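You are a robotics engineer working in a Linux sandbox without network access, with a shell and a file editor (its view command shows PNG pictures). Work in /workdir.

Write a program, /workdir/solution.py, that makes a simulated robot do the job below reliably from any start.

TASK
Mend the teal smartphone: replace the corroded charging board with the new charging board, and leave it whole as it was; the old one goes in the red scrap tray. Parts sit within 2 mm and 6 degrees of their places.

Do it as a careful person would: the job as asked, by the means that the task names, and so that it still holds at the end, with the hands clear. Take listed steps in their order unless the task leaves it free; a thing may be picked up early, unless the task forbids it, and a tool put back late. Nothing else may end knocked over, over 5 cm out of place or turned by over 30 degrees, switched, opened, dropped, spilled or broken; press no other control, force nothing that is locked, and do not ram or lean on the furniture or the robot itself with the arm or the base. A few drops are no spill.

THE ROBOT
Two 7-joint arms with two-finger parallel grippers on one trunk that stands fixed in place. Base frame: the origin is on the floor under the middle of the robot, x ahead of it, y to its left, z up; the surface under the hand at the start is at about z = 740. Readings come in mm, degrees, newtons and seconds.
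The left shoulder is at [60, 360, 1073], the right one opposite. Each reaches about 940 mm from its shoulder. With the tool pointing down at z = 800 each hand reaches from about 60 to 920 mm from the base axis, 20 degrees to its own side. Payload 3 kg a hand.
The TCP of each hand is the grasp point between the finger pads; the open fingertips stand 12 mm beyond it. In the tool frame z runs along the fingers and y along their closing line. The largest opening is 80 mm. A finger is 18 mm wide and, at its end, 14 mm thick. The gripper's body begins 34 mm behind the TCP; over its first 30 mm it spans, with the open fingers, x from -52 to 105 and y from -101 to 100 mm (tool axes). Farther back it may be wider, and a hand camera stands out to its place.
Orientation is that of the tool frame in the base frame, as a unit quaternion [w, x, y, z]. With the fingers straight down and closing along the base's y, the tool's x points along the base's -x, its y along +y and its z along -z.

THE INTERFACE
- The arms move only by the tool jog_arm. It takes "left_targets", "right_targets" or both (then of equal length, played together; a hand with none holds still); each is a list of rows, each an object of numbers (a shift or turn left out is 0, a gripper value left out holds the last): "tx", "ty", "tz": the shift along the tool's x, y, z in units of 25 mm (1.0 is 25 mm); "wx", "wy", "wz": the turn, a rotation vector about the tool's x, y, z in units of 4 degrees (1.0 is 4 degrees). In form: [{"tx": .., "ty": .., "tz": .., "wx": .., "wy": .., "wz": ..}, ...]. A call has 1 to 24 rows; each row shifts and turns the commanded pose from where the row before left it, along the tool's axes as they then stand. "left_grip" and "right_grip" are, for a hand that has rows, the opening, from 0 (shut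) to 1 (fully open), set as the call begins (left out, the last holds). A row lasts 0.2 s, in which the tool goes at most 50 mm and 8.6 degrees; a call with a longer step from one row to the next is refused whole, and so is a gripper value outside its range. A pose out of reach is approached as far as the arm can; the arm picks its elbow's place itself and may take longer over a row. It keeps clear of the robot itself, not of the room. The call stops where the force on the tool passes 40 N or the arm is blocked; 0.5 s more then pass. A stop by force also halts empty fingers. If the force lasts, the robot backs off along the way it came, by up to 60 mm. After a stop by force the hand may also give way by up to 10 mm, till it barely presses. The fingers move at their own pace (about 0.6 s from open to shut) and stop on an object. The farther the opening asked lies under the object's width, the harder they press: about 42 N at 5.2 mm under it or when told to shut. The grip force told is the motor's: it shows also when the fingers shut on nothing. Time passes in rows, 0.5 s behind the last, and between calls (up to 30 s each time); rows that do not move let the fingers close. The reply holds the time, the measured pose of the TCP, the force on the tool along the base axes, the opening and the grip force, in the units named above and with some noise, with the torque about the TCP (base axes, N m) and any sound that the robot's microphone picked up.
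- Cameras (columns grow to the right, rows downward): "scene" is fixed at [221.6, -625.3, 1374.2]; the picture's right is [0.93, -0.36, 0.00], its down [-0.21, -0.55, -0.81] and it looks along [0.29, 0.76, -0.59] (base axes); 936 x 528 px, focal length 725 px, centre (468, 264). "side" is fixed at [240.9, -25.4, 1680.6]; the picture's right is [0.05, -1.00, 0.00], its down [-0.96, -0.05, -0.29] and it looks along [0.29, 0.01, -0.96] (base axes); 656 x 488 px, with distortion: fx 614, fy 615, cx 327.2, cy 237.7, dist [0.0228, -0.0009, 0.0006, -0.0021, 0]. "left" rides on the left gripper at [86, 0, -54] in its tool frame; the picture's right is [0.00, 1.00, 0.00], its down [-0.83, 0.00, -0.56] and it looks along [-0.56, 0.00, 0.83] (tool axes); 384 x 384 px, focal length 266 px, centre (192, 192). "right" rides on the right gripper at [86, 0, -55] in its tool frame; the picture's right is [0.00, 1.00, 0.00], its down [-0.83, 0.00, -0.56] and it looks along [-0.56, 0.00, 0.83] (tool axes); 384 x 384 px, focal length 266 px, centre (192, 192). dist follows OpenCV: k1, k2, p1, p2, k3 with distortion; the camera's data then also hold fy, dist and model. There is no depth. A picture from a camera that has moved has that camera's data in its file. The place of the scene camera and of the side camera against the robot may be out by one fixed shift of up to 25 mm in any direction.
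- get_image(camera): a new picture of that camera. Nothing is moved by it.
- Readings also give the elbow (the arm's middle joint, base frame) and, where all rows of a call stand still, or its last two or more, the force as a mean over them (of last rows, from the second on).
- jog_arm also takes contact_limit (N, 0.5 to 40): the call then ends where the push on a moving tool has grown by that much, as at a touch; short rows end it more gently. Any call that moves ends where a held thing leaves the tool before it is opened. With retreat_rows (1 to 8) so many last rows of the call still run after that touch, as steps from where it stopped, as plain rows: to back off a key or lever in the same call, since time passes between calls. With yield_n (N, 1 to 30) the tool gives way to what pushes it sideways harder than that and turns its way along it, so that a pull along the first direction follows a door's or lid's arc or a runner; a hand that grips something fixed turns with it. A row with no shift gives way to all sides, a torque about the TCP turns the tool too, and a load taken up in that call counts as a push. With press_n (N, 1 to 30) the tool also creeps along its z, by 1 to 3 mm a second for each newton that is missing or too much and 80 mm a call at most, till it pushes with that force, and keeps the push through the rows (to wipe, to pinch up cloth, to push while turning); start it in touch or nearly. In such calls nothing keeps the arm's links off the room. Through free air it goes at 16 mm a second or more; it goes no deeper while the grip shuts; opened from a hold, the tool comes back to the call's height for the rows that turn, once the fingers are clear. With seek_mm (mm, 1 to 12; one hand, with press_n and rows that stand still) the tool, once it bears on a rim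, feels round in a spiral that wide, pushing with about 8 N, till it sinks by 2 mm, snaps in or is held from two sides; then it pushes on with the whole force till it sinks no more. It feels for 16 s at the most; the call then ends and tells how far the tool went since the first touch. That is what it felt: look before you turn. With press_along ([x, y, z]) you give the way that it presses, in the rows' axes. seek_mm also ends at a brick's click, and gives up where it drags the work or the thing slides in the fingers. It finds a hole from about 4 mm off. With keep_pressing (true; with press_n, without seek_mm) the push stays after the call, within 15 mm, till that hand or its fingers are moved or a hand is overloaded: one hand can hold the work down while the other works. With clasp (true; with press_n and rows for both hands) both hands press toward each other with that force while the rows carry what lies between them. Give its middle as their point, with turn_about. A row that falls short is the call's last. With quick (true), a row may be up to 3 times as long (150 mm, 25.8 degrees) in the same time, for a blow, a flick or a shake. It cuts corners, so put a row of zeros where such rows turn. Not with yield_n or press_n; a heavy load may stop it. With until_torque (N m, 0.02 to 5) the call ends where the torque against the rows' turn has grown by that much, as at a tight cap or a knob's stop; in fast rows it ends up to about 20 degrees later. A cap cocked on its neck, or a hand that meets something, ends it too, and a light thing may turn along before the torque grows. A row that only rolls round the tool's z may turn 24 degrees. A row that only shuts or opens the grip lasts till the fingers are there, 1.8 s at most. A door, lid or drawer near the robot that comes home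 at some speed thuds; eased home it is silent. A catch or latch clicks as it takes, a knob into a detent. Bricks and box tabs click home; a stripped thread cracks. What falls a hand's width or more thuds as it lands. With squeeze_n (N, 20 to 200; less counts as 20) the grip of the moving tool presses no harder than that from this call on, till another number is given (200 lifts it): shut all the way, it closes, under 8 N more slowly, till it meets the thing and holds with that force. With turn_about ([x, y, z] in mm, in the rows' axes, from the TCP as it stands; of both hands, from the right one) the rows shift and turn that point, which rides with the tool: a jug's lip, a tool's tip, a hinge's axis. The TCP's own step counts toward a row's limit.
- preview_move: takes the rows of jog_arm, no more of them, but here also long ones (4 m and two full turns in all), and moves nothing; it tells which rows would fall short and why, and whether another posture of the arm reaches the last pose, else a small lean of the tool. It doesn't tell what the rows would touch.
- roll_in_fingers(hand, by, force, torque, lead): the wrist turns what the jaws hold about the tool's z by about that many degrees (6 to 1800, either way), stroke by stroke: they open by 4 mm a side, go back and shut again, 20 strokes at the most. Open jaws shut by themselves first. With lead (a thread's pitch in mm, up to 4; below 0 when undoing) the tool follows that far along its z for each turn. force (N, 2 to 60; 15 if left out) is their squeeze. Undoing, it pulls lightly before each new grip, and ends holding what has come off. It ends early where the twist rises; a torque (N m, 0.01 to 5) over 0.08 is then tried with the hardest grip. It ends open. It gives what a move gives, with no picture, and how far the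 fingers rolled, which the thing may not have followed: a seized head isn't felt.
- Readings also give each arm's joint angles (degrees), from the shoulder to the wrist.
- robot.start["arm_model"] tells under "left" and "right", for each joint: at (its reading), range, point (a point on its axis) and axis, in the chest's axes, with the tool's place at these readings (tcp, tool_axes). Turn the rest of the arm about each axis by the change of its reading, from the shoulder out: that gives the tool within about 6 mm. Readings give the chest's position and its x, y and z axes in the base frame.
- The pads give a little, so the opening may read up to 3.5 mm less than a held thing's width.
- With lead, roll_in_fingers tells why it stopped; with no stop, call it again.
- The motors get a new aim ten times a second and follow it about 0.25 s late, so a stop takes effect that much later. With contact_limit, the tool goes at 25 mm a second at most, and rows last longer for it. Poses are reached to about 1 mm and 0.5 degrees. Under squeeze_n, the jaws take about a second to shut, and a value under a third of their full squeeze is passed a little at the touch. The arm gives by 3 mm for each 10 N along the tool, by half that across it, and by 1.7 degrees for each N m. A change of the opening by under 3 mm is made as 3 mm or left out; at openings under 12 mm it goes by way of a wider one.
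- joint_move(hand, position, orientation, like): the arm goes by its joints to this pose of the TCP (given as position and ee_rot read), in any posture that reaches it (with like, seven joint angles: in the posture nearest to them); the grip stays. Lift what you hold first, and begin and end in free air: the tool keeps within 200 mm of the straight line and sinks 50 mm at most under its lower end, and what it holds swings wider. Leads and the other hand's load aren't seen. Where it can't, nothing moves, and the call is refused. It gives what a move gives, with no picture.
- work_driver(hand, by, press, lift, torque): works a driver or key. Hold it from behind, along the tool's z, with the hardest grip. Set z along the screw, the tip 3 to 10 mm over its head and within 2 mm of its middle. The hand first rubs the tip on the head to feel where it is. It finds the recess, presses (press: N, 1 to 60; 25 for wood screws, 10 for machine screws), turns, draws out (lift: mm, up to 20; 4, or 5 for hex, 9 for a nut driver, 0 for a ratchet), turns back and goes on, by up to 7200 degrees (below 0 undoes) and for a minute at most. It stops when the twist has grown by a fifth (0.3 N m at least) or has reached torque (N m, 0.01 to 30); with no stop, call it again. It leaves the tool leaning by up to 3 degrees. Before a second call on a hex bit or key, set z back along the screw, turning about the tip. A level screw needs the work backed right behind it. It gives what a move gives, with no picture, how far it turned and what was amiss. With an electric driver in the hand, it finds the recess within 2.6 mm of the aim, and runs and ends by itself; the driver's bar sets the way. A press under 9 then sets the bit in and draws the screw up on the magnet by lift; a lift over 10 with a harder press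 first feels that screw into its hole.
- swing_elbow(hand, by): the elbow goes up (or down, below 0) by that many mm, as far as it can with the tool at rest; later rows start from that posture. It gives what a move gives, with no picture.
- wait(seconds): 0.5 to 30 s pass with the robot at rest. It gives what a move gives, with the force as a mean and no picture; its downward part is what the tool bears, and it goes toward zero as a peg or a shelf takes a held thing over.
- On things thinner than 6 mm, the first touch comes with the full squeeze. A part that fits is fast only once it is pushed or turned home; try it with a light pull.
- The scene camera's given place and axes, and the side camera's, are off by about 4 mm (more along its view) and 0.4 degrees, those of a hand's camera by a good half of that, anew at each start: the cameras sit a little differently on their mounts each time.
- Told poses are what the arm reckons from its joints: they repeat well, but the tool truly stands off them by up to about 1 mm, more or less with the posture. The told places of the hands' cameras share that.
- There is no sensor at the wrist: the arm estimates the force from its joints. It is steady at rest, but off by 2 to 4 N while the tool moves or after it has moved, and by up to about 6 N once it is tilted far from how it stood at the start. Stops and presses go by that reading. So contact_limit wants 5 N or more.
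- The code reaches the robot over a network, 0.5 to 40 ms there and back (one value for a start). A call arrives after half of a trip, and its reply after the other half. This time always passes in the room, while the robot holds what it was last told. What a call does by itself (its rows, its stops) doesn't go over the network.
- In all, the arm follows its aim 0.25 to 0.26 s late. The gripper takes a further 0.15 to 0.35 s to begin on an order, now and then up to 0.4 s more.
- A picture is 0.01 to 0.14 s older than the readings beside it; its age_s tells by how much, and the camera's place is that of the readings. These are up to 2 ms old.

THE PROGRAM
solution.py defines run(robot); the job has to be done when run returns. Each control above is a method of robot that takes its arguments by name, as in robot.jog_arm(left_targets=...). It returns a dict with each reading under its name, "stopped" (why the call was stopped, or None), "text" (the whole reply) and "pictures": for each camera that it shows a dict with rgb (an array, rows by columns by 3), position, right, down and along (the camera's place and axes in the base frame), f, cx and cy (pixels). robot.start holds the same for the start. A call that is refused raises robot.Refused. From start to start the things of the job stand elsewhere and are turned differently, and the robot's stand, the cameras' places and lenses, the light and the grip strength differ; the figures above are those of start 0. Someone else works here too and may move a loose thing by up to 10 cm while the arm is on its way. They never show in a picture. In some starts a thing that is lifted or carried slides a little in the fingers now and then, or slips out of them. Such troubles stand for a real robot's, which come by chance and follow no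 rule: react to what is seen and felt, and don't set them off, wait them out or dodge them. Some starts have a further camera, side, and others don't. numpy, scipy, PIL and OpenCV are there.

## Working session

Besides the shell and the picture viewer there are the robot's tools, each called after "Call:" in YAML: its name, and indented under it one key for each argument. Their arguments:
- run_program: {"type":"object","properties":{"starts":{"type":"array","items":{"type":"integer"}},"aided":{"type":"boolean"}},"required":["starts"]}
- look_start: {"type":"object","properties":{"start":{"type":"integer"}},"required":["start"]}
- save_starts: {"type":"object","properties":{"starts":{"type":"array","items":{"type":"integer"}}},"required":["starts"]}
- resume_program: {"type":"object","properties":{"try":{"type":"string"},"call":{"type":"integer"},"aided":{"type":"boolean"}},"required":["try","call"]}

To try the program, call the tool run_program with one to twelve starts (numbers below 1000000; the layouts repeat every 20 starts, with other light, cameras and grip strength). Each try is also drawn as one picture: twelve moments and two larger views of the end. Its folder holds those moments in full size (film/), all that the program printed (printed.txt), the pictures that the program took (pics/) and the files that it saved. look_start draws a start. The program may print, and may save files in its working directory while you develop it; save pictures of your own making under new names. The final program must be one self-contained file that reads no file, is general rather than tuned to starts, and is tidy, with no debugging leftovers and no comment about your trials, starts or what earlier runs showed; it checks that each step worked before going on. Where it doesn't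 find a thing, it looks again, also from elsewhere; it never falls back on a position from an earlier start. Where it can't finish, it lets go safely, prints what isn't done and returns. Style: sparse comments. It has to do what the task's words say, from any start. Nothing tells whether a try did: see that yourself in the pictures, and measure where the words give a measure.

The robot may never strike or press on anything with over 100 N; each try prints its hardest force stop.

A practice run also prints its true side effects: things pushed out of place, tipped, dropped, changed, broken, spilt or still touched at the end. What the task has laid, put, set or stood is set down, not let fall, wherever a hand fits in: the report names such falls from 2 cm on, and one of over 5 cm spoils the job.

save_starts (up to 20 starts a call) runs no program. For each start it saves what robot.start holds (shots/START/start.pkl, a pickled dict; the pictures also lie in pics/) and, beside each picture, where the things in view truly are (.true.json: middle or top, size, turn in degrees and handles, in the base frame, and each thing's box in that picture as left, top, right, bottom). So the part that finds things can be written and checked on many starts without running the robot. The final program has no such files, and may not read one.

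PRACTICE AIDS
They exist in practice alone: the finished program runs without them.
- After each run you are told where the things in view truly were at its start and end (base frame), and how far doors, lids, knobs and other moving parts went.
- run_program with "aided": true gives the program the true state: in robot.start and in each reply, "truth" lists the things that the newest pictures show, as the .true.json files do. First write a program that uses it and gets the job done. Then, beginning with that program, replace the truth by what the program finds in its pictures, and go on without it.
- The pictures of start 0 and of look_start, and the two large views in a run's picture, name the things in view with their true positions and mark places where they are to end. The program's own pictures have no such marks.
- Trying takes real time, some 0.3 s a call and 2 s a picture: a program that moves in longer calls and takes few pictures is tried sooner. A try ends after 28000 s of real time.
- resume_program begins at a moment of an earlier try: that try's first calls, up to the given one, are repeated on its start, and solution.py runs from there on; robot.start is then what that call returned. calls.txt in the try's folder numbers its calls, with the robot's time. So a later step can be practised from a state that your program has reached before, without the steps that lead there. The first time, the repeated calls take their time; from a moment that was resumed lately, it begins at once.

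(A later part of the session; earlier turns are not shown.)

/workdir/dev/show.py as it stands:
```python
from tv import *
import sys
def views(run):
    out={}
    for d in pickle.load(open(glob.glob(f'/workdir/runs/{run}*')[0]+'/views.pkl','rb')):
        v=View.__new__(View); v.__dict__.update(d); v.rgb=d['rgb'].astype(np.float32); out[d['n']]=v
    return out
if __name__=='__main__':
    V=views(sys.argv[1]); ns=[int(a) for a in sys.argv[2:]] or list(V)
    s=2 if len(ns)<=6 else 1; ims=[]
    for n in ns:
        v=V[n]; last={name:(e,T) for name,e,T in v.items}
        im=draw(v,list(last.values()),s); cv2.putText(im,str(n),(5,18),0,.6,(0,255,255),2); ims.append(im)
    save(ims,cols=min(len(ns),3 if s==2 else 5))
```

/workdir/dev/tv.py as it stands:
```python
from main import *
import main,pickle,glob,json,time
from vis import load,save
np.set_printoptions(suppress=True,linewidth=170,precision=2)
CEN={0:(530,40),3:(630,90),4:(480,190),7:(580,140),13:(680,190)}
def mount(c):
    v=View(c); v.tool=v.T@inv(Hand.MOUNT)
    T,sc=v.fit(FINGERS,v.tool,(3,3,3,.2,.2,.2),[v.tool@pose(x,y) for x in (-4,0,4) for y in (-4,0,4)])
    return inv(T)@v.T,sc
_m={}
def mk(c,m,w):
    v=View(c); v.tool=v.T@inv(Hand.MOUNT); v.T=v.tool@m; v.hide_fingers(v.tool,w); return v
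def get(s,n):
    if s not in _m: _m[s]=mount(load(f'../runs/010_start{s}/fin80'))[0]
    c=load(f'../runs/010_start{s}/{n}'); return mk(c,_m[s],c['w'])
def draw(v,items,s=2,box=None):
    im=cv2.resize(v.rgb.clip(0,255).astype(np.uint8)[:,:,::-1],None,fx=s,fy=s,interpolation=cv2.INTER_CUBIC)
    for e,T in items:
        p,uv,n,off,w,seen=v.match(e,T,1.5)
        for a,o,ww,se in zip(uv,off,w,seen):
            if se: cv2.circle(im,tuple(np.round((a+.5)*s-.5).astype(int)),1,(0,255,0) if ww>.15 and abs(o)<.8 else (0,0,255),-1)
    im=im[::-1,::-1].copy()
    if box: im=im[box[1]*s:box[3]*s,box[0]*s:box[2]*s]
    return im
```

```bash
cd /workdir; sed -n '/ scrap  ->/,/^180/p' runs/019_start25/log.txt | sed 's/(left hand).*z=/ z=/' | cut -c1-170; for s in 21 32 40 36 28; do echo == $s;  grep -A7 "feel_top" runs/019_start$s/log.txt | grep "feel_top\|grip 0\|grip_on"| cut -c1-170; done
```

```text
116.6 #101 scrap  -> None 
      pic26 find new board [(580.9,4.1,752.9 y0.3 t0.4) 0.91]
      pic26 fit new board [(580.8,3.6,752.3 y0.3 t1.0) 0.92] d=[-0.02 -0.53 -0.59 -0.58 -0.14  0.01]
119.8 #103 locate new board (579.8,139.2,765.8 y0.1 t0.0) -> (580.9,4.1,752.9 y0.3 t0.0) 
122.9 #105 free_spot new board [] -> (542.8,3.1,747.0 y0.1 t0.0) 
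      pic28 find new board [(580.5,3.6,752.8 y0.1 t0.4) 0.91]
      pic28 fit new board [(580.4,2.9,752.1 y0.1 t1.2) 0.92] d=[-0.04 -0.67 -0.74 -0.73  0.23 -0.  ]
125.9 #107 locate new board (579.8,139.2,765.8 y0.1 t0.0) -> (580.5,3.6,752.8 y0.1 t0.0) 
      pic29 find scrap tray [(647.5,-34.5,745.5 y-82.0 t0.0) 1.00]
129.0 #109 locate scrap tray -> (647.5,-34.5,745.5 y-82.0 t0.0) 
133.6 #111 lower 769.96 -> 0.04 F=0.0
      pic30 find scrap tray [(638.9,-33.2,745.1 y-81.6 t0.0) 0.98]
      pic31 find scrap tray [(638.8,-32.9,745.9 y-81.6 t0.0) 0.99]
140.4 #118 locate scrap tray -> (638.8,-32.9,745.9 y-81.6 t0.0) 
140.4 #118 make_room new board (580.5,3.6,752.8 y0.1 t0.0) -> True 
      pic32 find new board [(580.2,3.5,752.1 y-0.2 t0.4) 0.92]
      pic32 fit new board [(580.1,3.0,751.6 y-0.2 t0.8) 0.92] d=[-0.02 -0.44 -0.49 -0.45 -0.07  0.02]
143.5 #120 locate new board (579.8,139.2,765.8 y0.1 t0.0) -> (580.2,3.5,752.1 y-0.2 t0.0) 
146.1 #122 grip 0 -> None w=0.0 z=777.9
147.4    [] stopped=stopped in row 4  z=778.2 F=[3.4, -0.2, 3.1] w=0.0
148.9    [] stopped=stopped in row 5  z=778.2 F=[1.6, 0.2, 2.6] w=0.0
148.9 #124 lower 765.12 -> 13.08 F=2.6
!!! the new board is not under the fingertips; trying again
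151.3 #126 recover  -> None 
      pic33 find scrap tray [(633.5,-33.7,745.0 y-80.7 t0.0) 0.96]
154.5 #128 locate scrap tray -> (633.5,-33.7,745.0 y-80.7 t0.0) 
      pic34 find phone [(630.7,139.6,746.6 y-179.9 t0.0) 0.88]
156.2 #130 locate phone -> (630.7,139.6,746.6 y0.1 t0.0) 
      pic35 find new board [(576.7,3.7,752.9 y9.5 t0.3) 0.91]
      pic35 fit new board [(576.7,3.4,752.6 y9.6 t0.7) 0.91] d=[-0.02 -0.24 -0.28 -0.21 -0.35  0.07]
159.4 #132 locate new board (580.1,139.5,765.6 y0.1 t0.0) -> (576.7,3.7,752.9 y9.5 t0.0) 
162.8 #134 free_spot new board [] -> (537.1,3.4,746.6 y0.1 t0.0) 
      pic37 find new board [(577.2,3.9,753.6 y9.6 t0.1) 0.92]
      pic37 fit new board [(577.2,3.7,753.5 y9.6 t0.4) 0.92] d=[ 0.02 -0.12 -0.14 -0.1  -0.22  0.02]
165.6 #136 locate new board (580.1,139.5,765.6 y0.1 t0.0) -> (577.2,3.9,753.6 y9.6 t0.0) 
      pic38 find scrap tray [(634.0,-32.7,745.2 y99.4 t0.0) 0.97]
168.7 #138 locate scrap tray -> (634.0,-32.7,745.2 y99.4 t0.0) 
174.4 #140 lower 769.57 -> 0.43 F=0.3
!!! the hand did not get where it should; trying again
181.8 #146 recover  -> None 
      pic39 find scrap tray [(624.1,-37.4,745.9 y90.0 t0.0) 0.94]
      pic40 find scrap tray [(623.4,-37.4,745.7 y-90.0 t0.0) 0.93]
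183.4 #150 locate scrap tray -> (623.4,-37.4,745.7 y-90.0 t0.0) 
      pic41 find phone [(630.3,139.6,747.3 y0.3 t0.0) 0.91]
185.1 #152 locate phone -> (630.3,139.6,747.3 y0.3 t0.0) 
      pic42 find new board [(570.2,7.1,756.1 y5.0 t0.1) 0.26]
      pic42 fit new board [(574.5,3.5,751.1 y-0.4 t46.1) 0.91] d=[  4.26  -3.6   -5.02   2.05 -46.09  -5.06]
188.0 #154 locate new board (579.7,139.4,766.3 y0.3 t0.0) -> (574.5,3.5,751.1 y-0.4 t46.1) 
190.9 #156 free_spot new board [] -> (537.0,5.1,747.3 y0.3 t0.0) 
      pic44 find new board [(574.8,-1.3,748.2 y165.1 t0.1) 0.22]
      pic44 fit new board [(575.6,1.5,751.2 y166.7 t33.9) 0.48] d=[  0.76   2.75   3.    -0.54 -33.85   1.44]
      pic44 fit new board [(574.8,-1.9,747.3 y165.1 t0.0) 0.22] d=[-0.03 -0.59 -0.01  0.01 -0.    0.  ]
      pic45 find new board [(574.1,3.8,754.2 y0.6 t0.1) 0.80]
      pic46 find new board [(572.2,6.4,757.1 y-0.4 t0.1) 0.29]
      pic46 fit new board [(574.6,2.8,751.4 y-0.3 t46.4) 0.91] d=[  2.48  -3.61  -5.67  -0.47 -46.34   0.1 ]
201.1 #162 locate new board (579.7,139.4,766.3 y0.3 t0.0) -> (574.6,2.8,751.4 y-0.3 t46.4) 
      pic47 find scrap tray [(623.7,-36.9,745.3 y90.0 t0.0) 0.93]
204.2 #164 locate scrap tray -> (623.7,-36.9,745.3 y90.0 t0.0) 
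208.6 #166 lower 770.33 -> -0.63 F=0.9
      pic48 find scrap tray [(629.7,-36.9,745.1 y-88.8 t0.0) 1.00]
214.5 #171 locate scrap tray -> (629.7,-36.9,745.1 y-88.8 t0.0) 
214.5 #171 make_room new board (574.6,2.8,751.4 y-0.3 t46.4) -> True 
      pic49 find new board [(567.6,-0.6,745.6 y142.7 t0.1) 0.22]
      pic49 fit new board [(568.8,-0.2,743.9 y143.8 t10.7) 0.24] d=[ 1.25  0.36 -1.72  5.85 -8.9   1.12]
      pic49 fit new board [(567.5,0.8,747.3 y142.7 t0.0) 0.20] d=[-0.01  1.33 -0.06  0.   -0.   -0.06]
      pic50 find new board [(574.5,4.9,753.3 y0.0 t0.1) 0.78]
      pic51 find new board [(566.4,0.8,745.9 y142.1 t0.2) 0.21]
      pic51 fit new board [(567.4,-0.2,742.5 y143.0 t10.6) 0.25] d=[ 1.03 -1.04 -3.44  5.65 -8.8   0.88]
      pic51 fit new board [(566.4,2.0,747.3 y141.6 t0.0) 0.18] d=[ 0.02  1.15 -0.05  0.   -0.   -0.44]
      pic50 find new board [(571.5,4.9,759.2 y0.2 t0.0) 0.74]
      pic52 find new board [(574.6,9.4,759.1 y-7.9 t0.1) 0.25]
      pic52 fit new board [(574.7,4.1,752.1 y-1.1 t45.2) 0.90] d=[  0.13  -5.3   -7.07  -2.63 -45.2    6.48]
226.0 #179 locate new board (579.7,139.4,766.3 y0.3 t0.0) -> (574.7,4.1,752.1 y-1.1 t45.2) 
228.1    [] stopped=stopped in row 7  z=771.5 F=[0.7, 0.5, -1.6] w=26.8
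!!! the hand did not get where it should; trying again
230.6 #182 recover  -> None 
      pic53 find scrap tray [(629.3,-36.9,745.7 y-88.7 t0.0) 0.99]
234.4 #184 locate scrap tray -> (629.3,-36.9,745.7 y-88.7 t0.0) 
      pic54 find phone [(630.8,139.7,747.1 y-179.9 t0.0) 0.88]
236.9 #186 locate phone -> (630.8,139.7,747.1 y0.1 t0.0) 
      pic55 find new board [(572.2,5.2,755.2 y-0.2 t0.0) 0.35]
      pic55 fit new board [(574.5,3.0,750.6 y-0.1 t46.2) 0.92] d=[  2.34  -2.16  -4.56  -0.68 -46.18   0.1 ]
240.9 #188 locate new board (580.2,139.6,766.1 y0.1 t0.0) -> (574.5,3.0,750.6 y-0.1 t46.2) 
244.4 #190 free_spot new board [] -> (537.1,3.5,747.1 y0.1 t0.0) 
      pic57 find new board [(566.8,-1.2,744.0 y142.1 t0.1) 0.24]
      pic57 fit new board [(568.0,-1.8,741.4 y144.0 t10.1) 0.25] d=[ 1.19 -0.68 -2.59  4.25 -9.02  1.86]
      pic58 find new board [(574.1,4.2,753.0 y0.2 t0.1) 0.77]
      pic59 find new board [(569.7,2.4,748.9 y164.3 t0.2) 0.21]
      pic59 fit new board [(571.9,2.7,748.2 y159.3 t23.9) 0.44] d=[  2.23   0.36  -0.7    4.17 -23.53  -4.92]
      pic58 find new board [(571.0,4.2,759.1 y0.2 t0.1) 0.74]
      pic60 find new board [(574.2,8.5,758.1 y-7.5 t0.1) 0.24]
      pic60 fit new board [(574.3,3.8,752.2 y-1.1 t45.2) 0.90] d=[  0.08  -4.65  -5.9   -2.66 -45.18   6.  ]
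256.1 #198 locate new board (580.2,139.6,766.1 y0.1 t0.0) -> (574.3,3.8,752.2 y-1.1 t45.2) 
      pic61 find scrap tray [(629.1,-37.6,745.8 y-88.8 t0.0) 0.99]
259.2 #200 locate scrap tray -> (629.1,-37.6,745.8 y-88.8 t0.0) 
264.1 #202 lower 770.07 -> -0.47 F=0.4
      pic62 find scrap tray [(640.7,-40.6,746.1 y-88.4 t0.0) 0.99]
      pic63 find scrap tray [(641.2,-40.8,745.7 y-88.4 t0.0) 1.00]
271.1 #209 locate scrap tray -> (641.2,-40.8,745.7 y-88.4 t0.0) 
271.1 #209 make_room new board (574.3,3.8,752.2 y-1.1 t45.2) -> True 
      pic64 find new board [(571.5,6.0,754.5 y3.8 t0.2) 0.24]
      pic64 fit new board [(575.1,4.1,751.4 y-0.7 t45.5) 0.91] d=[  3.64  -1.91  -3.11   1.75 -45.51  -4.23]
274.4 #211 locate new board (580.2,139.6,766.1 y0.1 t0.0) -> (575.1,4.1,751.4 y-0.7 t45.5) 
276.5    [] stopped=stopped in row 7  z=777.3 F=[2.4, -0.4, 0.6] w=26.8
!!! the hand did not get where it should; trying again
279.1 #214 recover  -> None 
      pic65 find scrap tray [(640.7,-40.8,745.7 y-88.4 t0.0) 0.99]
282.4 #216 locate scrap tray -> (640.7,-40.8,745.7 y-88.4 t0.0) 
      pic66 find phone [(630.7,139.4,747.1 y0.2 t0.0) 0.94]
284.8 #218 locate phone -> (630.7,139.4,747.1 y0.2 t0.0) 
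      pic67 find new board [(575.2,4.7,748.8 y0.8 t0.0) 0.29]
      pic67 fit new board [(575.5,1.5,745.6 y3.4 t7.8) 0.31] d=[ 0.36 -3.15 -3.14 -4.77 -6.21  2.59]
      pic67 fit new board [(575.1,3.4,747.1 y0.9 t0.0) 0.29] d=[-0.07 -1.25  0.02  0.    0.    0.12]
      pic68 find new board [(573.4,4.8,752.9 y-0.0 t0.2) 0.79]
      pic69 find new board [(575.3,4.9,748.1 y1.6 t0.2) 0.28]
      pic69 fit new board [(575.5,2.7,745.9 y2.8 t5.2) 0.31] d=[ 0.21 -2.25 -2.18 -3.29 -4.22  1.21]
      pic69 fit new board [(575.3,4.2,747.1 y1.6 t0.0) 0.28] d=[-0.05 -0.79  0.01  0.   -0.   -0.02]
      pic68 find new board [(570.2,4.7,759.5 y-0.1 t0.1) 0.74]
      pic70 find new board [(594.6,25.3,760.7 y-90.0 t0.1) 0.27]
      pic70 fit new board [(594.6,25.8,761.3 y-88.4 t2.2) 0.29] d=[ 0.07  0.44  0.57  0.8  -2.1   1.58]
      pic71 find new board [(573.3,3.2,754.3 y3.4 t0.2) 0.66]
      pic72 find new board [(575.7,5.8,750.1 y2.5 t0.1) 0.29]
      pic72 fit new board [(575.7,4.4,748.4 y2.5 t1.4) 0.30] d=[-0.01 -1.42 -1.78 -1.26  0.81  0.  ]
      pic71 find new board [(569.3,2.4,761.4 y0.4 t0.1) 0.65]
      pic73 find new board [(570.7,8.6,757.3 y177.2 t0.2) 0.26]
      pic73 fit new board [(573.5,3.8,750.6 y173.4 t36.8) 0.52] d=[  2.73  -4.8   -6.63   1.4  -36.81  -3.75]
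      pic74 find new board [(576.0,4.3,750.2 y2.0 t0.0) 0.60]
      pic75 find new board [(575.8,4.9,748.7 y2.2 t0.1) 0.28]
      pic75 fit new board [(575.9,3.2,747.2 y2.8 t4.4) 0.31] d=[ 0.08 -1.74 -1.57 -2.96 -3.22  0.63]
      pic75 fit new board [(575.8,3.6,747.2 y2.3 t0.0) 0.28] d=[-0.05 -1.24  0.05 -0.01 -0.    0.06]
      pic74 find new board [(575.3,3.4,756.7 y1.9 t0.3) 0.55]
      pic76 find new board [(575.8,6.6,750.8 y2.5 t0.3) 0.28]
      pic76 fit new board [(575.8,3.7,747.7 y2.8 t3.3) 0.31] d=[-0.02 -2.92 -3.12 -2.45 -2.42  0.31]
      pic77 find new board [(575.1,3.2,750.6 y-0.5 t0.2) 0.60]
      pic78 find new board [(571.9,4.6,755.2 y-0.2 t0.2) 0.33]
      pic78 fit new board [(574.1,3.8,751.8 y-0.6 t45.1) 0.75] d=[  2.25  -0.81  -3.38   0.17 -45.03  -0.32]
320.4 #242 locate new board (580.1,139.3,766.1 y0.2 t0.0) -> (574.1,3.8,751.8 y-0.6 t45.1) 
323.9 #244 free_spot new board [] -> (537.1,7.1,747.1 y0.2 t0.0) 
      pic80 find new board [(575.1,4.6,748.4 y1.5 t0.1) 0.29]
      pic80 fit new board [(575.2,2.5,746.3 y2.7 t5.0) 0.31] d=[ 0.14 -2.13 -2.08 -3.35 -3.84  1.19]
      pic80 fit new board [(575.0,3.6,747.1 y1.6 t0.0) 0.29] d=[-0.06 -1.    0.04 -0.   -0.    0.07]
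      pic81 find new board [(573.4,3.6,753.7 y0.1 t0.2) 0.78]
      pic82 find new board [(575.9,5.5,749.6 y2.6 t0.1) 0.28]
      pic82 fit new board [(575.9,3.0,746.9 y2.9 t4.0) 0.31] d=[-0.03 -2.49 -2.68 -2.34 -3.24  0.27]
      pic82 fit new board [(575.8,3.6,747.2 y2.5 t0.0) 0.27] d=[-0.13 -1.87  0.05 -0.   -0.   -0.09]
      pic81 find new board [(570.7,3.6,759.3 y0.0 t0.0) 0.75]
      pic83 find new board [(594.8,24.7,759.7 y-89.9 t0.1) 0.25]
      pic83 fit new board [(594.8,24.7,759.5 y-88.8 t1.7) 0.25] d=[ 0.05 -0.06 -0.19 -1.39 -1.08  1.12]
      pic84 find new board [(575.3,3.4,751.8 y2.8 t0.2) 0.66]
      pic85 find new board [(575.5,5.3,749.2 y2.6 t0.1) 0.30]
      pic85 fit new board [(575.4,3.0,746.7 y2.8 t3.1) 0.31] d=[-0.03 -2.29 -2.47 -3.02  0.06  0.16]
      pic85 fit new board [(575.4,3.9,747.2 y2.5 t0.0) 0.29] d=[-0.06 -1.46  0.06 -0.01  0.   -0.06]
      pic84 find new board [(569.4,2.3,761.4 y0.0 t0.2) 0.65]
      pic86 find new board [(574.0,9.2,759.0 y-7.7 t0.2) 0.24]
      pic86 fit new board [(574.2,3.7,751.6 y-1.0 t45.7) 0.91] d=[  0.23  -5.57  -7.39  -2.67 -45.68   6.29]
      pic87 find new board [(595.2,24.1,759.1 y-89.8 t0.1) 0.31]
      pic87 fit new board [(595.2,25.6,760.8 y-88.7 t1.9) 0.28] d=[ 0.01  1.46  1.68 -1.44 -1.24  1.18]
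      pic88 find new board [(575.4,3.8,750.6 y2.2 t0.0) 0.58]
      pic89 find new board [(575.7,4.9,748.2 y2.3 t0.1) 0.29]
      pic89 fit new board [(575.7,3.1,746.3 y2.6 t2.7) 0.31] d=[-0.   -1.79 -1.86 -2.65 -0.4   0.28]
      pic89 fit new board [(575.7,4.1,747.1 y2.3 t0.0) 0.29] d=[-0.03 -0.78  0.04 -0.01 -0.    0.01]
      pic88 find new board [(574.7,3.0,757.3 y2.0 t0.3) 0.53]
      pic90 find new board [(575.4,6.4,750.7 y2.7 t0.3) 0.28]
      pic90 fit new board [(575.4,4.1,748.1 y2.7 t1.4) 0.31] d=[-0.04 -2.27 -2.57 -1.27 -0.94 -0.03]
      pic91 find new board [(575.1,3.2,751.4 y-0.6 t0.3) 0.60]
      pic92 find new board [(595.6,23.9,758.9 y-89.7 t0.1) 0.29]
      pic92 fit new board [(595.6,24.8,759.9 y-88.6 t4.1) 0.28] d=[-0.    0.87  0.95 -4.07 -0.41  1.03]
      pic91 find new board [(565.5,11.4,766.6 y0.2 t0.1) 0.56]
      pic93 find new board [(574.3,15.7,764.4 y0.2 t0.1) 0.27]
      pic93 fit new board [(575.6,14.4,763.6 y-1.0 t27.0) 0.40] d=[  1.31  -1.28  -0.86   6.02 -26.24  -1.22]
      pic94 find new board [(570.0,2.8,747.4 y-19.8 t0.1) 0.42]
      pic94 find new board [(572.9,11.4,766.5 y-6.8 t0.1) 0.35]
      pic95 find new board [(577.6,2.9,753.7 y-179.6 t0.2) 0.51]
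      pic96 find new board [(595.3,24.7,759.4 y-89.8 t0.1) 0.27]
      pic96 fit new board [(595.3,25.5,760.3 y-88.6 t2.7) 0.26] d=[ 0.03  0.74  0.83 -2.53 -0.74  1.16]
      pic95 find new board [(563.7,-9.0,768.9 y-0.8 t0.2) 0.47]
      pic97 find new board [(574.4,11.9,764.0 y0.5 t0.1) 0.25]
      pic97 fit new board [(575.8,9.6,761.0 y-0.9 t24.9) 0.37] d=[  1.47  -2.3   -3.     6.29 -24.1   -1.4 ]
      pic98 find new board [(670.5,-179.4,750.1 y0.0 t0.0) 0.00]
      pic98 find new board [(670.5,-179.4,767.1 y0.0 t0.0) 0.00]
      pic99 find new board [(540.5,310.6,750.1 y0.0 t0.0) 0.00]
      pic99 find new board [(540.5,310.6,767.1 y0.0 t0.0) 0.00]
      pic100 find new board [(693.2,154.2,751.1 y86.1 t0.1) 0.34]
      pic100 find new board [(681.5,133.2,768.2 y79.2 t0.1) 0.34]
      pic101 find new board [(685.8,265.1,749.9 y88.5 t0.1) 0.36]
      pic101 find new board [(680.8,275.8,767.7 y86.1 t0.1) 0.25]
      pic102 find new board [(687.2,257.8,750.0 y47.1 t0.0) 0.38]
      pic102 find new board [(673.9,275.7,765.6 y88.9 t0.1) 0.32]
!!! the new board is not to be seen; trying again
389.9 #292 recover  -> None 
      pic103 find scrap tray [(641.0,-41.1,745.2 y-88.4 t0.0) 1.00]
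393.1 #294 locate scrap tray -> (641.0,-41.1,745.2 y-88.4 t0.0) 
      pic104 find phone [(630.4,140.3,746.6 y-179.8 t0.0) 0.89]
394.8 #296 locate phone -> (630.4,140.3,746.6 y0.2 t0.0) 
      pic105 find new board [(575.3,4.5,748.6 y1.8 t0.1) 0.28]
      pic105 fit new board [(575.3,2.0,746.2 y2.9 t5.3) 0.30] d=[ 0.06 -2.45 -2.47 -3.68 -3.86  1.12]
      pic105 fit new board [(575.0,2.9,746.7 y1.3 t0.0) 0.28] d=[-0.24 -1.54  0.06 -0.01  0.   -0.41]
      pic106 find new board [(573.7,3.2,753.1 y0.1 t0.2) 0.78]
      pic107 find new board [(595.4,24.6,759.5 y-89.8 t0.1) 0.29]
      pic107 fit new board [(595.4,25.7,760.9 y-88.7 t2.1) 0.29] d=[ 0.07  1.06  1.37  1.36 -1.69  1.17]
      pic106 find new board [(570.8,3.2,758.9 y0.1 t0.1) 0.75]
      pic108 find new board [(575.5,7.0,751.8 y2.6 t0.3) 0.27]
      pic108 fit new board [(575.4,4.2,748.7 y2.5 t2.1) 0.29] d=[-0.06 -2.81 -3.1  -0.56 -2.05 -0.07]
      pic109 find new board [(574.2,2.6,751.7 y4.0 t0.2) 0.68]
      pic110 find new board [(575.7,5.2,748.9 y2.4 t0.0) 0.29]
      pic110 fit new board [(575.7,3.6,747.0 y2.5 t1.8) 0.30] d=[ 0.03 -1.64 -1.92 -1.68 -0.67  0.05]
      pic110 fit new board [(575.7,3.5,746.6 y2.4 t0.0) 0.29] d=[-0.   -1.67  0.06 -0.    0.   -0.05]
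      pic109 find new board [(568.6,1.5,761.0 y1.3 t0.2) 0.68]
      pic111 find new board [(575.9,8.9,758.3 y-179.4 t0.1) 0.23]
      pic111 fit new board [(577.6,4.0,755.2 y179.6 t41.3) 0.58] d=[  1.74  -4.85  -3.09   0.59 -41.34  -1.  ]
      pic112 find new board [(575.9,3.5,750.8 y1.4 t0.0) 0.63]
      pic113 find new board [(573.9,1.6,749.7 y-6.7 t0.0) 0.25]
      pic113 fit new board [(573.9,3.2,750.7 y-0.2 t45.9) 0.93] d=[  0.07   1.64   0.97  -3.2  -45.78   6.13]
421.0 #314 locate new board (579.8,140.1,765.6 y0.2 t0.0) -> (573.9,3.2,750.7 y-0.2 t45.9) 
424.2 #316 free_spot new board [] -> (536.8,6.0,746.6 y0.2 t0.0) 
      pic115 find new board [(574.6,1.1,749.9 y-7.5 t0.1) 0.30]
      pic115 fit new board [(574.3,3.5,751.9 y-0.7 t45.2) 0.92] d=[ -0.25   2.49   2.02  -2.98 -45.11   6.35]
427.4 #318 locate new board (579.8,140.1,765.6 y0.2 t0.0) -> (574.3,3.5,751.9 y-0.7 t45.2) 
      pic116 find scrap tray [(641.3,-40.4,745.9 y-88.4 t0.0) 1.00]
430.7 #320 locate scrap tray -> (641.3,-40.4,745.9 y-88.4 t0.0) 
435.6 #322 lower 769.59 -> -0.49 F=-0.6
      pic117 find scrap tray [(653.7,-43.3,745.2 y90.8 t0.0) 0.99]
      pic118 find scrap tray [(653.9,-43.2,745.1 y-89.1 t0.0) 1.00]
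442.4 #329 locate scrap tray -> (653.9,-43.2,745.1 y-89.1 t0.0) 
442.4 #329 make_room new board (574.3,3.5,751.9 y-0.7 t45.2) -> True 
      pic119 find new board [(575.3,4.6,748.3 y1.2 t0.1) 0.29]
      pic119 fit new board [(574.9,1.9,746.0 y-0.9 t41.5) 0.41] d=[ -0.38  -2.79  -2.26   6.23 -40.96  -2.08]
      pic119 fit new board [(575.2,3.3,746.6 y1.3 t0.0) 0.28] d=[-0.08 -1.31  0.06 -0.01  0.    0.1 ]
      pic120 find new board [(574.4,4.4,751.8 y0.4 t0.3) 0.80]
      pic121 find new board [(575.4,-8.2,745.3 y7.3 t0.3) 0.27]
      pic121 fit new board [(576.8,-10.0,743.9 y6.5 t27.7) 0.32] d=[  1.41  -1.81  -1.37  18.99 -19.92  -0.79]
      pic121 fit new board [(575.4,-7.4,746.5 y7.5 t0.0) 0.24] d=[-0.01  0.79 -0.04  0.   -0.    0.19]
      pic120 find new board [(571.3,4.4,758.2 y0.0 t0.0) 0.76]
      pic122 find new board [(575.4,7.6,751.9 y2.7 t0.3) 0.27]
      pic122 fit new board [(575.3,4.5,748.6 y2.7 t2.1) 0.30] d=[-0.08 -3.08 -3.3  -1.95 -1.23 -0.06]
      pic123 find new board [(575.0,3.9,751.2 y3.2 t0.2) 0.67]
      pic124 find new board [(575.6,4.9,748.7 y2.3 t0.1) 0.29]
      pic124 fit new board [(575.5,2.8,746.5 y2.4 t3.2) 0.30] d=[-0.02 -2.15 -2.26 -3.12 -1.02  0.13]
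      pic124 fit new board [(575.5,3.3,746.6 y2.2 t0.0) 0.28] d=[-0.05 -1.6   0.05 -0.    0.   -0.07]
      pic123 find new board [(569.5,2.8,760.7 y-0.9 t0.4) 0.66]
      pic125 find new board [(574.2,8.9,758.7 y-7.5 t0.1) 0.24]
      pic125 fit new board [(574.2,3.9,752.1 y-0.8 t45.6) 0.92] d=[  0.05  -4.95  -6.63  -2.71 -45.57   6.35]
      pic126 find new board [(575.1,4.9,747.8 y1.3 t0.2) 0.29]
      pic126 fit new board [(575.3,2.7,745.7 y2.8 t5.5) 0.31] d=[ 0.22 -2.2  -2.07 -3.36 -4.51  1.52]
      pic126 fit new board [(575.0,4.0,746.6 y1.2 t0.0) 0.29] d=[-0.08 -0.94  0.02  0.   -0.   -0.02]
      pic127 find new board [(575.8,4.0,750.3 y2.0 t0.0) 0.60]
      pic128 find new board [(575.3,4.1,748.7 y2.4 t0.0) 0.29]
      pic128 fit new board [(575.3,2.0,746.6 y2.9 t4.0) 0.31] d=[-0.01 -2.14 -2.09 -3.37 -2.15  0.5 ]
      pic128 fit new board [(575.2,2.5,746.6 y2.4 t0.0) 0.27] d=[-0.08 -1.66  0.06 -0.01 -0.   -0.01]
      pic127 find new board [(575.1,3.2,756.3 y1.6 t0.3) 0.56]
      pic129 find new board [(575.5,6.8,751.3 y2.8 t0.2) 0.26]
      pic129 fit new board [(575.4,3.4,747.6 y2.7 t2.8) 0.30] d=[-0.13 -3.41 -3.7  -2.29 -1.88 -0.06]
      pic130 find new board [(572.9,2.8,748.8 y-12.5 t0.1) 0.65]
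      pic131 find new board [(570.7,2.9,751.3 y-0.4 t0.1) 0.30]
      pic131 fit new board [(573.7,3.3,750.5 y-0.5 t45.2) 0.90] d=[  3.02   0.41  -0.73  -0.35 -45.18  -0.02]
      pic132 find new board [(575.1,4.6,747.7 y1.4 t0.1) 0.28]
      pic132 fit new board [(575.3,2.3,745.6 y2.8 t5.7) 0.31] d=[ 0.19 -2.24 -2.05 -3.73 -4.35  1.44]
      pic132 fit new board [(575.0,3.7,746.6 y1.4 t0.0) 0.28] d=[-0.05 -0.83  0.02 -0.   -0.    0.08]
      pic130 find new board [(566.1,11.1,765.7 y-0.1 t0.1) 0.57]
      pic133 find new board [(572.8,12.7,761.4 y-7.6 t0.3) 0.24]
      pic133 fit new board [(573.2,4.8,752.3 y-1.7 t44.6) 0.87] d=[  0.42  -7.97  -9.11  -2.13 -44.62   5.47]
      pic134 find new board [(574.9,4.8,748.7 y1.0 t0.1) 0.28]
      pic134 fit new board [(575.1,1.9,745.9 y2.8 t6.1) 0.31] d=[ 0.21 -2.9  -2.79 -4.24 -4.42  1.84]
      pic134 fit new board [(574.8,3.1,746.6 y1.0 t0.0) 0.28] d=[-0.15 -1.67  0.04  0.    0.   -0.02]
      pic135 find new board [(570.9,2.7,746.9 y163.2 t0.2) 0.42]
      pic135 find new board [(572.9,11.2,766.0 y-6.6 t0.1) 0.37]
      pic136 find new board [(580.5,6.3,750.1 y-177.7 t0.6) 0.52]
      pic137 find new board [(574.9,4.5,748.5 y0.5 t0.1) 0.30]
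      pic137 fit new board [(575.4,2.3,746.6 y3.2 t7.8) 0.31] d=[ 0.48 -2.16 -1.83 -3.17 -7.05  2.67]
      pic137 fit new board [(574.8,3.1,746.6 y0.7 t0.0) 0.29] d=[-0.1  -1.4   0.05 -0.   -0.    0.17]
      pic136 find new board [(564.8,-7.7,768.0 y-0.6 t0.2) 0.49]
      pic138 find new board [(571.3,10.1,762.0 y-0.3 t0.2) 0.28]
      pic138 fit new board [(574.3,3.8,751.6 y-0.8 t45.5) 0.89] d=[  3.07  -6.33 -10.49  -0.02 -45.49  -0.61]
      pic139 find new board [(572.0,5.2,755.3 y-0.9 t0.0) 0.35]
      pic139 fit new board [(574.3,3.3,751.1 y-1.1 t45.1) 0.90] d=[  2.28  -1.91  -4.21  -0.36 -45.1   -0.16]
494.6 #371 locate new board (579.8,140.1,765.6 y0.2 t0.0) -> (574.3,3.3,751.1 y-1.1 t45.1) 
496.7    [] stopped=stopped in row 7  z=772.8 F=[1.1, -1.2, -0.9] w=27.0
!!! the hand did not get where it should; trying again
499.2 #374 recover  -> None 
      pic140 find scrap tray [(653.4,-43.5,745.4 y-89.2 t0.0) 0.99]
502.4 #376 locate scrap tray -> (653.4,-43.5,745.4 y-89.2 t0.0) 
      pic141 find phone [(630.7,139.2,746.7 y-179.9 t0.1) 0.86]
504.0 #378 locate phone -> (630.7,139.2,746.7 y0.1 t0.0) 
      pic142 find new board [(575.0,3.9,748.2 y0.7 t0.1) 0.30]
      pic142 fit new board [(576.0,4.9,750.6 y-3.9 t18.3) 0.31] d=[  1.07   0.93   2.42  12.06 -13.73  -4.56]
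      pic142 fit new board [(574.9,2.8,746.8 y0.8 t0.0) 0.30] d=[-0.08 -1.08  0.04 -0.    0.    0.07]
      pic143 find new board [(575.0,3.6,752.2 y-0.1 t0.1) 0.79]
      pic144 find new board [(574.0,1.9,750.9 y-7.2 t0.1) 0.26]
      pic144 fit new board [(573.9,3.0,751.1 y-1.2 t45.1) 0.90] d=[ -0.09   1.1    0.2   -2.94 -44.97   5.62]
514.5 #384 locate new board (580.1,139.1,765.7 y0.1 t0.0) -> (573.9,3.0,751.1 y-1.2 t45.1) 
517.8 #386 free_spot new board [] -> (537.0,5.0,746.7 y0.1 t0.0) 
      pic146 find new board [(575.1,4.5,748.1 y1.1 t0.1) 0.28]
      pic146 fit new board [(575.3,1.8,745.4 y3.0 t6.1) 0.30] d=[ 0.24 -2.64 -2.7  -4.16 -4.6   1.84]
      pic146 fit new board [(575.0,3.5,746.8 y1.1 t0.0) 0.28] d=[-0.1  -0.95  0.04 -0.    0.   -0.05]
      pic147 find new board [(574.4,3.3,751.8 y0.4 t0.3) 0.78]
      pic148 find new board [(575.2,4.3,748.5 y1.1 t0.1) 0.30]
      pic148 fit new board [(575.5,2.0,746.3 y2.6 t5.7) 0.31] d=[ 0.27 -2.23 -2.16 -3.17 -4.8   1.49]
      pic148 fit new board [(575.2,2.9,746.8 y1.1 t0.0) 0.29] d=[-0.08 -1.32  0.05 -0.   -0.   -0.01]
      pic147 find new board [(570.4,3.4,759.7 y-0.7 t0.1) 0.73]
      pic149 find new board [(574.1,8.4,758.2 y-8.2 t0.1) 0.26]
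      pic149 fit new board [(574.1,3.5,751.3 y-0.7 t46.1) 0.91] d=[  0.    -4.91  -6.86  -3.41 -46.06   6.97]
      pic150 find new board [(575.1,4.2,748.0 y1.2 t0.1) 0.29]
      pic150 fit new board [(575.4,2.5,746.4 y2.5 t5.6) 0.30] d=[ 0.27 -1.79 -1.63 -2.4  -5.05  1.33]
      pic150 fit new board [(575.1,3.3,746.8 y1.1 t0.0) 0.29] d=[-0.07 -0.98  0.02  0.   -0.   -0.01]
      pic151 find new board [(575.2,4.3,750.9 y3.2 t0.2) 0.67]
      pic152 find new board [(575.6,4.5,748.6 y2.1 t0.1) 0.29]
      pic152 fit new board [(575.6,3.0,747.2 y2.3 t2.9) 0.30] d=[ 0.07 -1.46 -1.39 -1.93 -2.17  0.26]
      pic152 fit new board [(575.5,3.1,746.8 y2.1 t0.0) 0.28] d=[-0.03 -1.39  0.04 -0.   -0.   -0.02]
      pic151 find new board [(569.0,3.0,761.2 y0.1 t0.2) 0.64]
      pic153 find new board [(574.2,9.1,758.8 y-7.4 t0.1) 0.24]
      pic153 fit new board [(574.4,3.6,751.8 y-0.8 t46.3) 0.91] d=[  0.25  -5.55  -7.02  -2.71 -46.26   6.24]
      pic154 find new board [(574.6,5.4,748.4 y0.6 t0.1) 0.29]
      pic154 fit new board [(575.0,3.0,746.1 y2.9 t6.2) 0.30] d=[ 0.42 -2.36 -2.27 -3.22 -5.32  2.37]
      pic154 fit new board [(574.5,4.1,746.8 y0.7 t0.0) 0.29] d=[-0.07 -1.26  0.02  0.    0.    0.1 ]
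      pic155 find new board [(575.8,3.7,750.5 y2.0 t0.0) 0.59]
      pic156 find new board [(575.8,4.8,748.0 y1.8 t0.1) 0.28]
      pic156 fit new board [(576.0,2.6,746.0 y2.9 t5.2) 0.31] d=[ 0.2  -2.19 -1.99 -3.69 -3.73  1.12]
      pic156 fit new board [(575.7,3.9,746.8 y2.0 t0.0) 0.28] d=[-0.02 -0.96  0.06 -0.01  0.    0.15]
      pic155 find new board [(575.2,3.0,756.3 y1.7 t0.3) 0.56]
      pic157 find new board [(574.3,6.0,755.1 y-7.6 t0.1) 0.24]
      pic157 fit new board [(574.3,3.1,750.8 y-1.1 t46.2) 0.90] d=[  0.01  -2.89  -4.28  -3.13 -46.07   6.18]
547.8 #410 locate new board (580.1,139.1,765.7 y0.1 t0.0) -> (574.3,3.1,750.8 y-1.1 t46.2) 
547.8 #410 make_room new board (574.3,3.1,750.8 y-1.1 t46.2) -> False 
549.9    [] stopped=stopped in row 7  z=774.1 F=[1.4, 0.6, -0.7] w=27.0
!!! the hand did not get where it should; trying again
552.1 #413 recover  -> None 
      pic158 find scrap tray [(654.0,-43.1,745.5 y90.8 t0.0) 1.00]
555.3 #415 locate scrap tray -> (654.0,-43.1,745.5 y90.8 t0.0) 
      pic159 find phone [(630.4,139.5,746.9 y-179.8 t0.0) 0.84]
557.0 #417 locate phone -> (630.4,139.5,746.9 y0.2 t0.0) 
      pic160 find new board [(573.8,1.4,750.3 y-7.5 t0.0) 0.26]
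      pic160 fit new board [(573.7,2.4,750.4 y-0.8 t45.9) 0.91] d=[ -0.12   1.03   0.12  -3.47 -45.84   6.33]
560.4 #419 locate new board (579.8,139.4,765.9 y0.2 t0.0) -> (573.7,2.4,750.4 y-0.8 t45.9) 
563.7 #421 free_spot new board [] -> (536.7,3.2,746.9 y0.2 t0.0) 
      pic162 find new board [(575.0,4.7,748.1 y0.7 t0.1) 0.29]
      pic162 fit new board [(575.5,2.1,745.6 y3.2 t7.0) 0.30] d=[ 0.45 -2.53 -2.46 -4.28 -5.58  2.49]
      pic162 fit new board [(575.0,3.8,746.9 y0.7 t0.0) 0.29] d=[-0.05 -0.91  0.02  0.    0.    0.04]
      pic163 find new board [(574.1,4.2,752.4 y-0.4 t0.1) 0.75]
      pic164 find new board [(575.1,4.1,748.3 y0.8 t0.1) 0.28]
      pic164 fit new board [(575.4,1.5,745.8 y3.1 t7.1) 0.30] d=[ 0.36 -2.57 -2.55 -4.38 -5.7   2.28]
      pic164 fit new board [(575.0,3.0,746.9 y0.9 t0.0) 0.28] d=[-0.07 -1.05  0.01  0.   -0.    0.07]
      pic163 find new board [(570.8,4.2,759.1 y-0.6 t0.0) 0.70]
      pic165 find new board [(574.4,7.7,757.3 y-8.1 t0.0) 0.27]
      pic165 fit new board [(574.4,3.3,751.1 y-0.7 t46.4) 0.91] d=[ -0.03  -4.35  -6.24  -3.34 -46.3    6.93]
      pic166 find new board [(575.0,4.5,748.2 y0.6 t0.1) 0.28]
      pic166 fit new board [(575.4,1.7,745.5 y3.2 t7.4) 0.30] d=[ 0.41 -2.77 -2.71 -4.28 -6.06  2.61]
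      pic166 fit new board [(574.9,3.4,746.9 y0.6 t0.0) 0.29] d=[-0.06 -1.04  0.02 -0.    0.    0.06]
      pic167 find new board [(574.7,4.1,752.9 y0.4 t0.1) 0.67]
      pic168 find new board [(574.3,5.1,754.7 y-7.7 t0.1) 0.26]
      pic168 fit new board [(574.3,3.7,751.7 y-0.7 t46.3) 0.92] d=[ -0.04  -1.38  -3.    -2.91 -46.16   6.63]
583.2 #435 locate new board (579.8,139.4,765.9 y0.2 t0.0) -> (574.3,3.7,751.7 y-0.7 t46.3) 
583.2 #435 make_room new board (574.3,3.7,751.7 y-0.7 t46.3) -> False 
585.4    [] stopped=stopped in row 7  z=775.4 F=[1.1, -1.4, 0.0] w=26.5
!!! the hand did not get where it should; trying again
== 21
89.3 #82 feel_top corroded board (479.5,89.5,779.2 y-89.8 t0.0) -> (479.5,89.5,779.4 y-89.8 t0.0) 
93.2 #85 grip 0 20 -> None w=13.2 z=779.3
141.1 #121 feel_top new board (480.3,-45.4,766.6 y-90.0 t0.0) -> (480.3,-45.4,766.5 y-90.0 t0.0) 
151.3 #133 grip 0 20 -> None w=13.2 z=766.8
152.8 #135 grip_on new board -> (-0.4,-0.0,14.4 y-89.9 t0.7) off=[-0.38 -0.04  0.54  0.69  0.02  0.06]
== 32
97.7 #89 feel_top corroded board (529.4,139.6,778.6 y-90.1 t0.0) -> (529.4,139.6,778.9 y-90.1 t0.0) 
106.8 #99 grip 0 20 -> None w=13.0 z=779.1
159.2 #140 feel_top new board (529.9,4.6,766.8 y-90.0 t0.0) -> (529.9,4.6,766.1 y-90.0 t0.0) 
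168.1 #150 grip 0 20 -> None w=13.2 z=765.8
169.6 #152 grip_on new board -> (-1.1,0.0,13.1 y-89.9 t0.4) off=[-1.05  0.03 -0.8   0.34 -0.25  0.07]
== 40
102.6 #100 feel_top corroded board (479.1,40.1,779.3 y-89.8 t0.0) -> (479.1,40.1,779.2 y-89.8 t0.0) 
106.5 #103 grip 0 20 -> None w=13.3 z=779.5
136.6 #126 feel_top new board (479.8,-95.4,766.5 y-89.8 t0.0) -> (479.8,-95.4,766.6 y-89.8 t0.0) 
145.7 #136 grip 0 20 -> None w=13.7 z=766.2
147.2 #138 grip_on new board -> (1.0,-0.1,12.1 y-90.2 t9.1) off=[ 1.03 -0.09 -1.8   9.06 -0.01 -0.22]
== 36
100.5 #92 feel_top corroded board (529.1,140.8,778.7 y-90.0 t0.0) -> (529.1,140.8,779.0 y-90.0 t0.0) 
104.7 #95 grip 0 20 -> None w=13.0 z=778.8
136.1 #119 feel_top new board (529.7,5.0,765.7 y-90.0 t0.0) -> (529.7,5.0,765.9 y-90.0 t0.0) 
148.0 #133 grip 0 20 -> None w=13.1 z=766.5
149.6 #135 grip_on new board -> (0.4,0.0,12.8 y-89.9 t0.1) off=[ 0.43  0.02 -1.08 -0.01  0.14  0.11]
== 28
102.6 #97 feel_top corroded board (428.7,190.6,777.9 y-89.9 t0.0) -> (428.7,190.6,779.2 y-89.9 t0.0) 
114.0 #111 grip 0 20 -> None w=13.0 z=779.8
145.3 #134 feel_top new board (429.7,55.1,766.1 y-90.2 t0.0) -> (429.7,55.1,766.8 y-90.2 t0.0) 
154.6 #145 grip 0 20 -> None w=13.0 z=766.9
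156.1 #147 grip_on new board -> (1.4,0.0,13.4 y-89.9 t0.5) off=[ 1.37  0.03 -0.51  0.42  0.22  0.07]
```

```bash
cd /workdir; f(){ sed 's/(left hand).*z=/ z=/' | cut -c1-150; }; grep -B5 "!!! the hand" runs/019_start32/log.txt | f;  echo; grep -E "grip_on batt|fit battery.*,77[0-9]\.|!!!|align batt|check_seated batt" runs/019_start28/log.txt | f; grep -B4 "!!! the hand" runs/019_start25/log.txt | head -5 | f
```

```text
105.2 #98 lower 778.90 0.30 -> 0.20 F=1.0
106.8 #99 grip 0 20 -> None w=13.0 z=779.1
108.3 #100 pick corroded board (615.0,9.3,745.9 y-0.0 t0.0) -> None 
      pic23 fit scrap tray [(614.3,9.7,745.9 y-31.7 t0.1) 0.89] d=[-0.66  0.4   1.21 -0.05  0.1   0.05]
114.6 #105 lower 761.85 -> 2.45 F=9.8
!!! the hand did not get where it should; trying again

!!! foreign 0.0
!!! foreign 0.036458333333333336
205.8 #202 grip_on battery -> (-0.7,0.0,12.8 y0.1 t0.4) off=[-0.71  0.03 -0.04  0.12  0.41  0.08]
      pic45 fit battery [(470.8,189.1,775.9 y-0.2 t0.0) 0.85] d=[-0.11  0.01  0.01  0.07 -0.05 -0.03]
      pic46 fit battery [(469.8,190.9,772.4 y-0.2 t0.5) 0.91] d=[-1.02  0.04  0.27 -0.02 -0.54  0.02]
217.6 #218 align battery (-0.7,0.0,12.8 y0.1 t0.4) [0 0] -> 778.60 
      pic47 fit battery [(470.4,189.6,776.0 y-0.2 t0.0) 0.83] d=[-0.26  0.02  0.05  0.05 -0.02 -0.03]
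      pic48 fit battery [(470.6,190.5,772.5 y-0.3 t0.0) 0.82] d=[-0.25  0.03  0.02  0.06 -0.02 -0.06]
225.5 #229 align battery (-0.7,0.0,12.8 y0.1 t0.4) [0 0] -> 778.86 
      pic49 fit battery [(470.5,189.6,775.6 y-0.1 t0.0) 0.81] d=[-0.59 -0.03 -0.1  -0.02  0.12  0.08]
      pic50 fit battery [(469.4,190.6,772.2 y-0.0 t0.0) 0.78] d=[-1.59 -0.05 -0.04 -0.04 -0.01  0.16]
!!! the battery has slid in the fingers; trying again
263.1 #269 grip_on battery -> (-1.5,0.0,13.2 y-0.1 t0.5) off=[-1.52  0.02  0.4   0.12  0.47 -0.08]
      pic56 fit battery [(468.0,189.8,775.8 y-0.1 t0.0) 0.78] d=[-1.89 -0.08 -0.26  0.16  0.08  0.2 ]
!!! the battery has slid in the fingers; trying again
293.9 #298 grip_on battery -> (-0.7,0.0,12.8 y-0.2 t0.5) off=[-0.67  0.01 -0.04  0.15  0.47 -0.2 ]
      pic62 fit battery [(469.6,189.2,776.0 y-0.1 t0.0) 0.85] d=[-0.15  0.    0.02  0.03 -0.11 -0.01]
      pic63 fit battery [(470.1,191.4,772.2 y-0.1 t0.0) 0.90] d=[-0.79  0.04  0.18 -0.03 -0.34 -0.03]
      pic64 fit battery [(470.2,190.3,772.4 y-0.2 t0.0) 0.84] d=[-0.59  0.07  0.14  0.03 -0.32 -0.13]
      pic65 fit battery [(470.1,190.9,772.3 y-0.1 t0.3) 0.81] d=[-0.88  0.04  0.23 -0.01 -0.43 -0.03]
323.9 #342 align battery (-0.7,0.0,12.8 y-0.2 t0.5) [0 0] -> 778.78 
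      pic66 fit battery [(470.2,188.8,776.5 y0.0 t0.0) 0.80] d=[-0.65 -0.08 -0.14 -0.03  0.18  0.11]
      pic67 fit battery [(469.2,190.6,773.0 y-0.1 t0.0) 0.78] d=[-1.62  0.04  0.03  0.06 -0.11 -0.02]
!!! the battery has slid in the fingers; trying again
364.5 #387 grip_on battery -> (-0.3,0.0,13.4 y-0.0 t0.6) off=[-0.29  0.03  0.64 -0.02  0.58 -0.02]
      pic73 fit battery [(470.0,188.6,776.8 y-0.2 t0.0) 0.84] d=[-0.12  0.   -0.01  0.03 -0.09 -0.01]
      pic74 fit battery [(469.8,190.6,772.8 y-0.2 t0.3) 0.85] d=[-1.01  0.05  0.26  0.02 -0.51  0.  ]
      pic75 fit battery [(470.1,190.8,772.6 y-0.2 t0.0) 0.80] d=[-0.22  0.02  0.05  0.03 -0.1  -0.03]
      pic76 fit battery [(470.7,190.9,772.6 y-0.2 t0.0) 0.82] d=[-0.21  0.02  0.05  0.03 -0.08 -0.04]
386.1 #419 align battery (-0.3,0.0,13.4 y-0.0 t0.6) [0 0] -> 779.56 
393.3 #426 check_seated battery -> None 
165.6 #136 locate new board (580.1,139.5,765.6 y0.1 t0.0) -> (577.2,3.9,753.6 y9.6 t0.0) 
      pic38 find scrap tray [(634.0,-32.7,745.2 y99.4 t0.0) 0.97]
168.7 #138 locate scrap tray -> (634.0,-32.7,745.2 y99.4 t0.0) 
174.4 #140 lower 769.57 -> 0.43 F=0.3
!!! the hand did not get where it should; trying again
```

```bash
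cd /workdir; f(){ sed 's/(left hand).*z=/ z=/' | cut -c1-150; }; sed -n '/^205.8/,/^236/p' runs/019_start28/log.txt | grep -v "fit battery" | f;  sed -n '/^323.9/,/^340/p' runs/019_start28/log.txt | grep -v "fit battery" | f; sed -n '/^386.1/,/^393.3/p' runs/019_start28/log.txt | f; cd dev;  python3 show.py 019_start28 44 46 50 56 76 77
```

```text
205.8 #201 pick battery (470.7,190.7,765.9 y-0.1 t0.0) -> None 
205.8 #202 grip_on battery -> (-0.7,0.0,12.8 y0.1 t0.4) off=[-0.71  0.03 -0.04  0.12  0.41  0.08]
      pic45 fit phone [(479.5,190.9,746.0 y-0.1 t0.2) 0.88] d=[-0.24  0.24  0.16  0.02  0.21  0.05]
217.6 #217 settle (470.3,190.5,785.2 y-0.0 t0.4) 0.30 -> None err=[-0.22 -0.28  0.59 -0.02  0.09  0.11]
      pic46 fit phone [(479.6,190.9,746.0 y-0.1 t0.2) 0.90] d=[0.12 0.01 0.01 0.02 0.18 0.  ]
217.6 #218 align battery (-0.7,0.0,12.8 y0.1 t0.4) [0 0] -> 778.60 
219.1    [] stopped=stopped in row 5  z=782.9 F=[-0.1, -0.3, 0.2] w=44.8
220.3    [] stopped=stopped in row 4  z=782.8 F=[0.1, -0.1, 1.2] w=44.8
220.3 #220 lower 777.60 -> 5.20 F=1.2
      pic47 fit phone [(479.9,190.9,746.1 y-0.0 t0.2) 0.88] d=[ 0.31 -0.    0.02  0.01  0.17  0.02]
225.5 #228 settle (470.4,190.7,785.3 y0.0 t0.5) 0.30 -> None err=[-0.19  0.2  -0.01 -0.05 -0.23  0.15]
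      pic48 fit phone [(479.6,190.7,746.0 y-0.1 t0.2) 0.92] d=[-0.25 -0.15 -0.04  0.    0.18 -0.02]
225.5 #229 align battery (-0.7,0.0,12.8 y0.1 t0.4) [0 0] -> 778.86 
227.0    [] stopped=stopped in row 5  z=782.6 F=[1.1, -0.5, 0.7] w=44.8
228.5    [] stopped=stopped in row 4  z=782.1 F=[0.5, -0.5, 0.5] w=44.8
229.8    [] stopped=stopped in row 3  z=781.9 F=[0.7, -0.4, 1.0] w=44.8
229.8 #232 lower 777.86 -> 4.04 F=1.0
      pic49 fit phone [(479.5,190.7,746.1 y-0.1 t0.2) 0.89] d=[-0.13 -0.01  0.07  0.01  0.2  -0.02]
236.3 #242 settle (471.1,190.6,785.1 y0.0 t0.4) 0.30 -> None err=[ 0.12  0.2   0.2  -0.02 -0.21  0.12]
323.9 #341 settle (470.5,190.7,785.4 y-0.3 t0.6) 0.30 -> None err=[-0.36  0.12  0.65  0.    0.03  0.05]
      pic65 fit phone [(479.6,190.9,746.1 y-0.1 t0.2) 0.87] d=[-0.22  0.02  0.03  0.02  0.16 -0.03]
323.9 #342 align battery (-0.7,0.0,12.8 y-0.2 t0.5) [0 0] -> 778.78 
325.4    [] stopped=stopped in row 5  z=782.9 F=[0.4, 0.5, 0.8] w=44.8
326.8    [] stopped=stopped in row 4  z=782.3 F=[0.6, -0.1, 0.2] w=44.8
328.3    [] stopped=stopped in row 4  z=782.1 F=[0.7, 0.3, 0.1] w=44.8
328.3 #345 lower 777.78 -> 4.32 F=0.1
      pic66 fit phone [(479.5,190.7,746.3 y-0.1 t0.2) 0.91] d=[-0.11 -0.22  0.13  0.02  0.19 -0.01]
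340.5 #363 settle (470.5,190.5,785.5 y-0.3 t0.5) 0.30 -> None err=[0.03 0.01 0.15 0.21 0.01 0.02]
386.1 #418 settle (470.8,190.5,785.9 y-0.1 t0.6) 0.30 -> None err=[-0.2  -0.08  0.01  0.17  0.12  0.15]
      pic76 fit battery [(470.7,190.9,772.6 y-0.2 t0.0) 0.82] d=[-0.21  0.02  0.05  0.03 -0.08 -0.04]
      pic76 fit phone [(479.7,190.9,746.2 y-0.1 t0.2) 0.90] d=[-0.11  0.11  0.22 -0.    0.18 -0.03]
386.1 #419 align battery (-0.3,0.0,13.4 y-0.0 t0.6) [0 0] -> 779.56 
387.9    [] stopped=stopped in row 5  z=783.0 F=[0.4, 0.0, 0.0] w=44.8
389.7 #422 lower 778.56 -> 0.64 F=4.7
      pic77 fit phone [(479.3,190.9,746.2 y-0.1 t0.2) 0.88] d=[-0.41 -0.01 -0.09  0.03  0.17  0.01]
      pic77 fit battery [(470.4,190.5,766.1 y-0.1 t0.0) 0.83] d=[ 0.1  -0.4  -0.02  0.01  0.04 -0.02]
393.3 #426 check_seated battery -> None 
```

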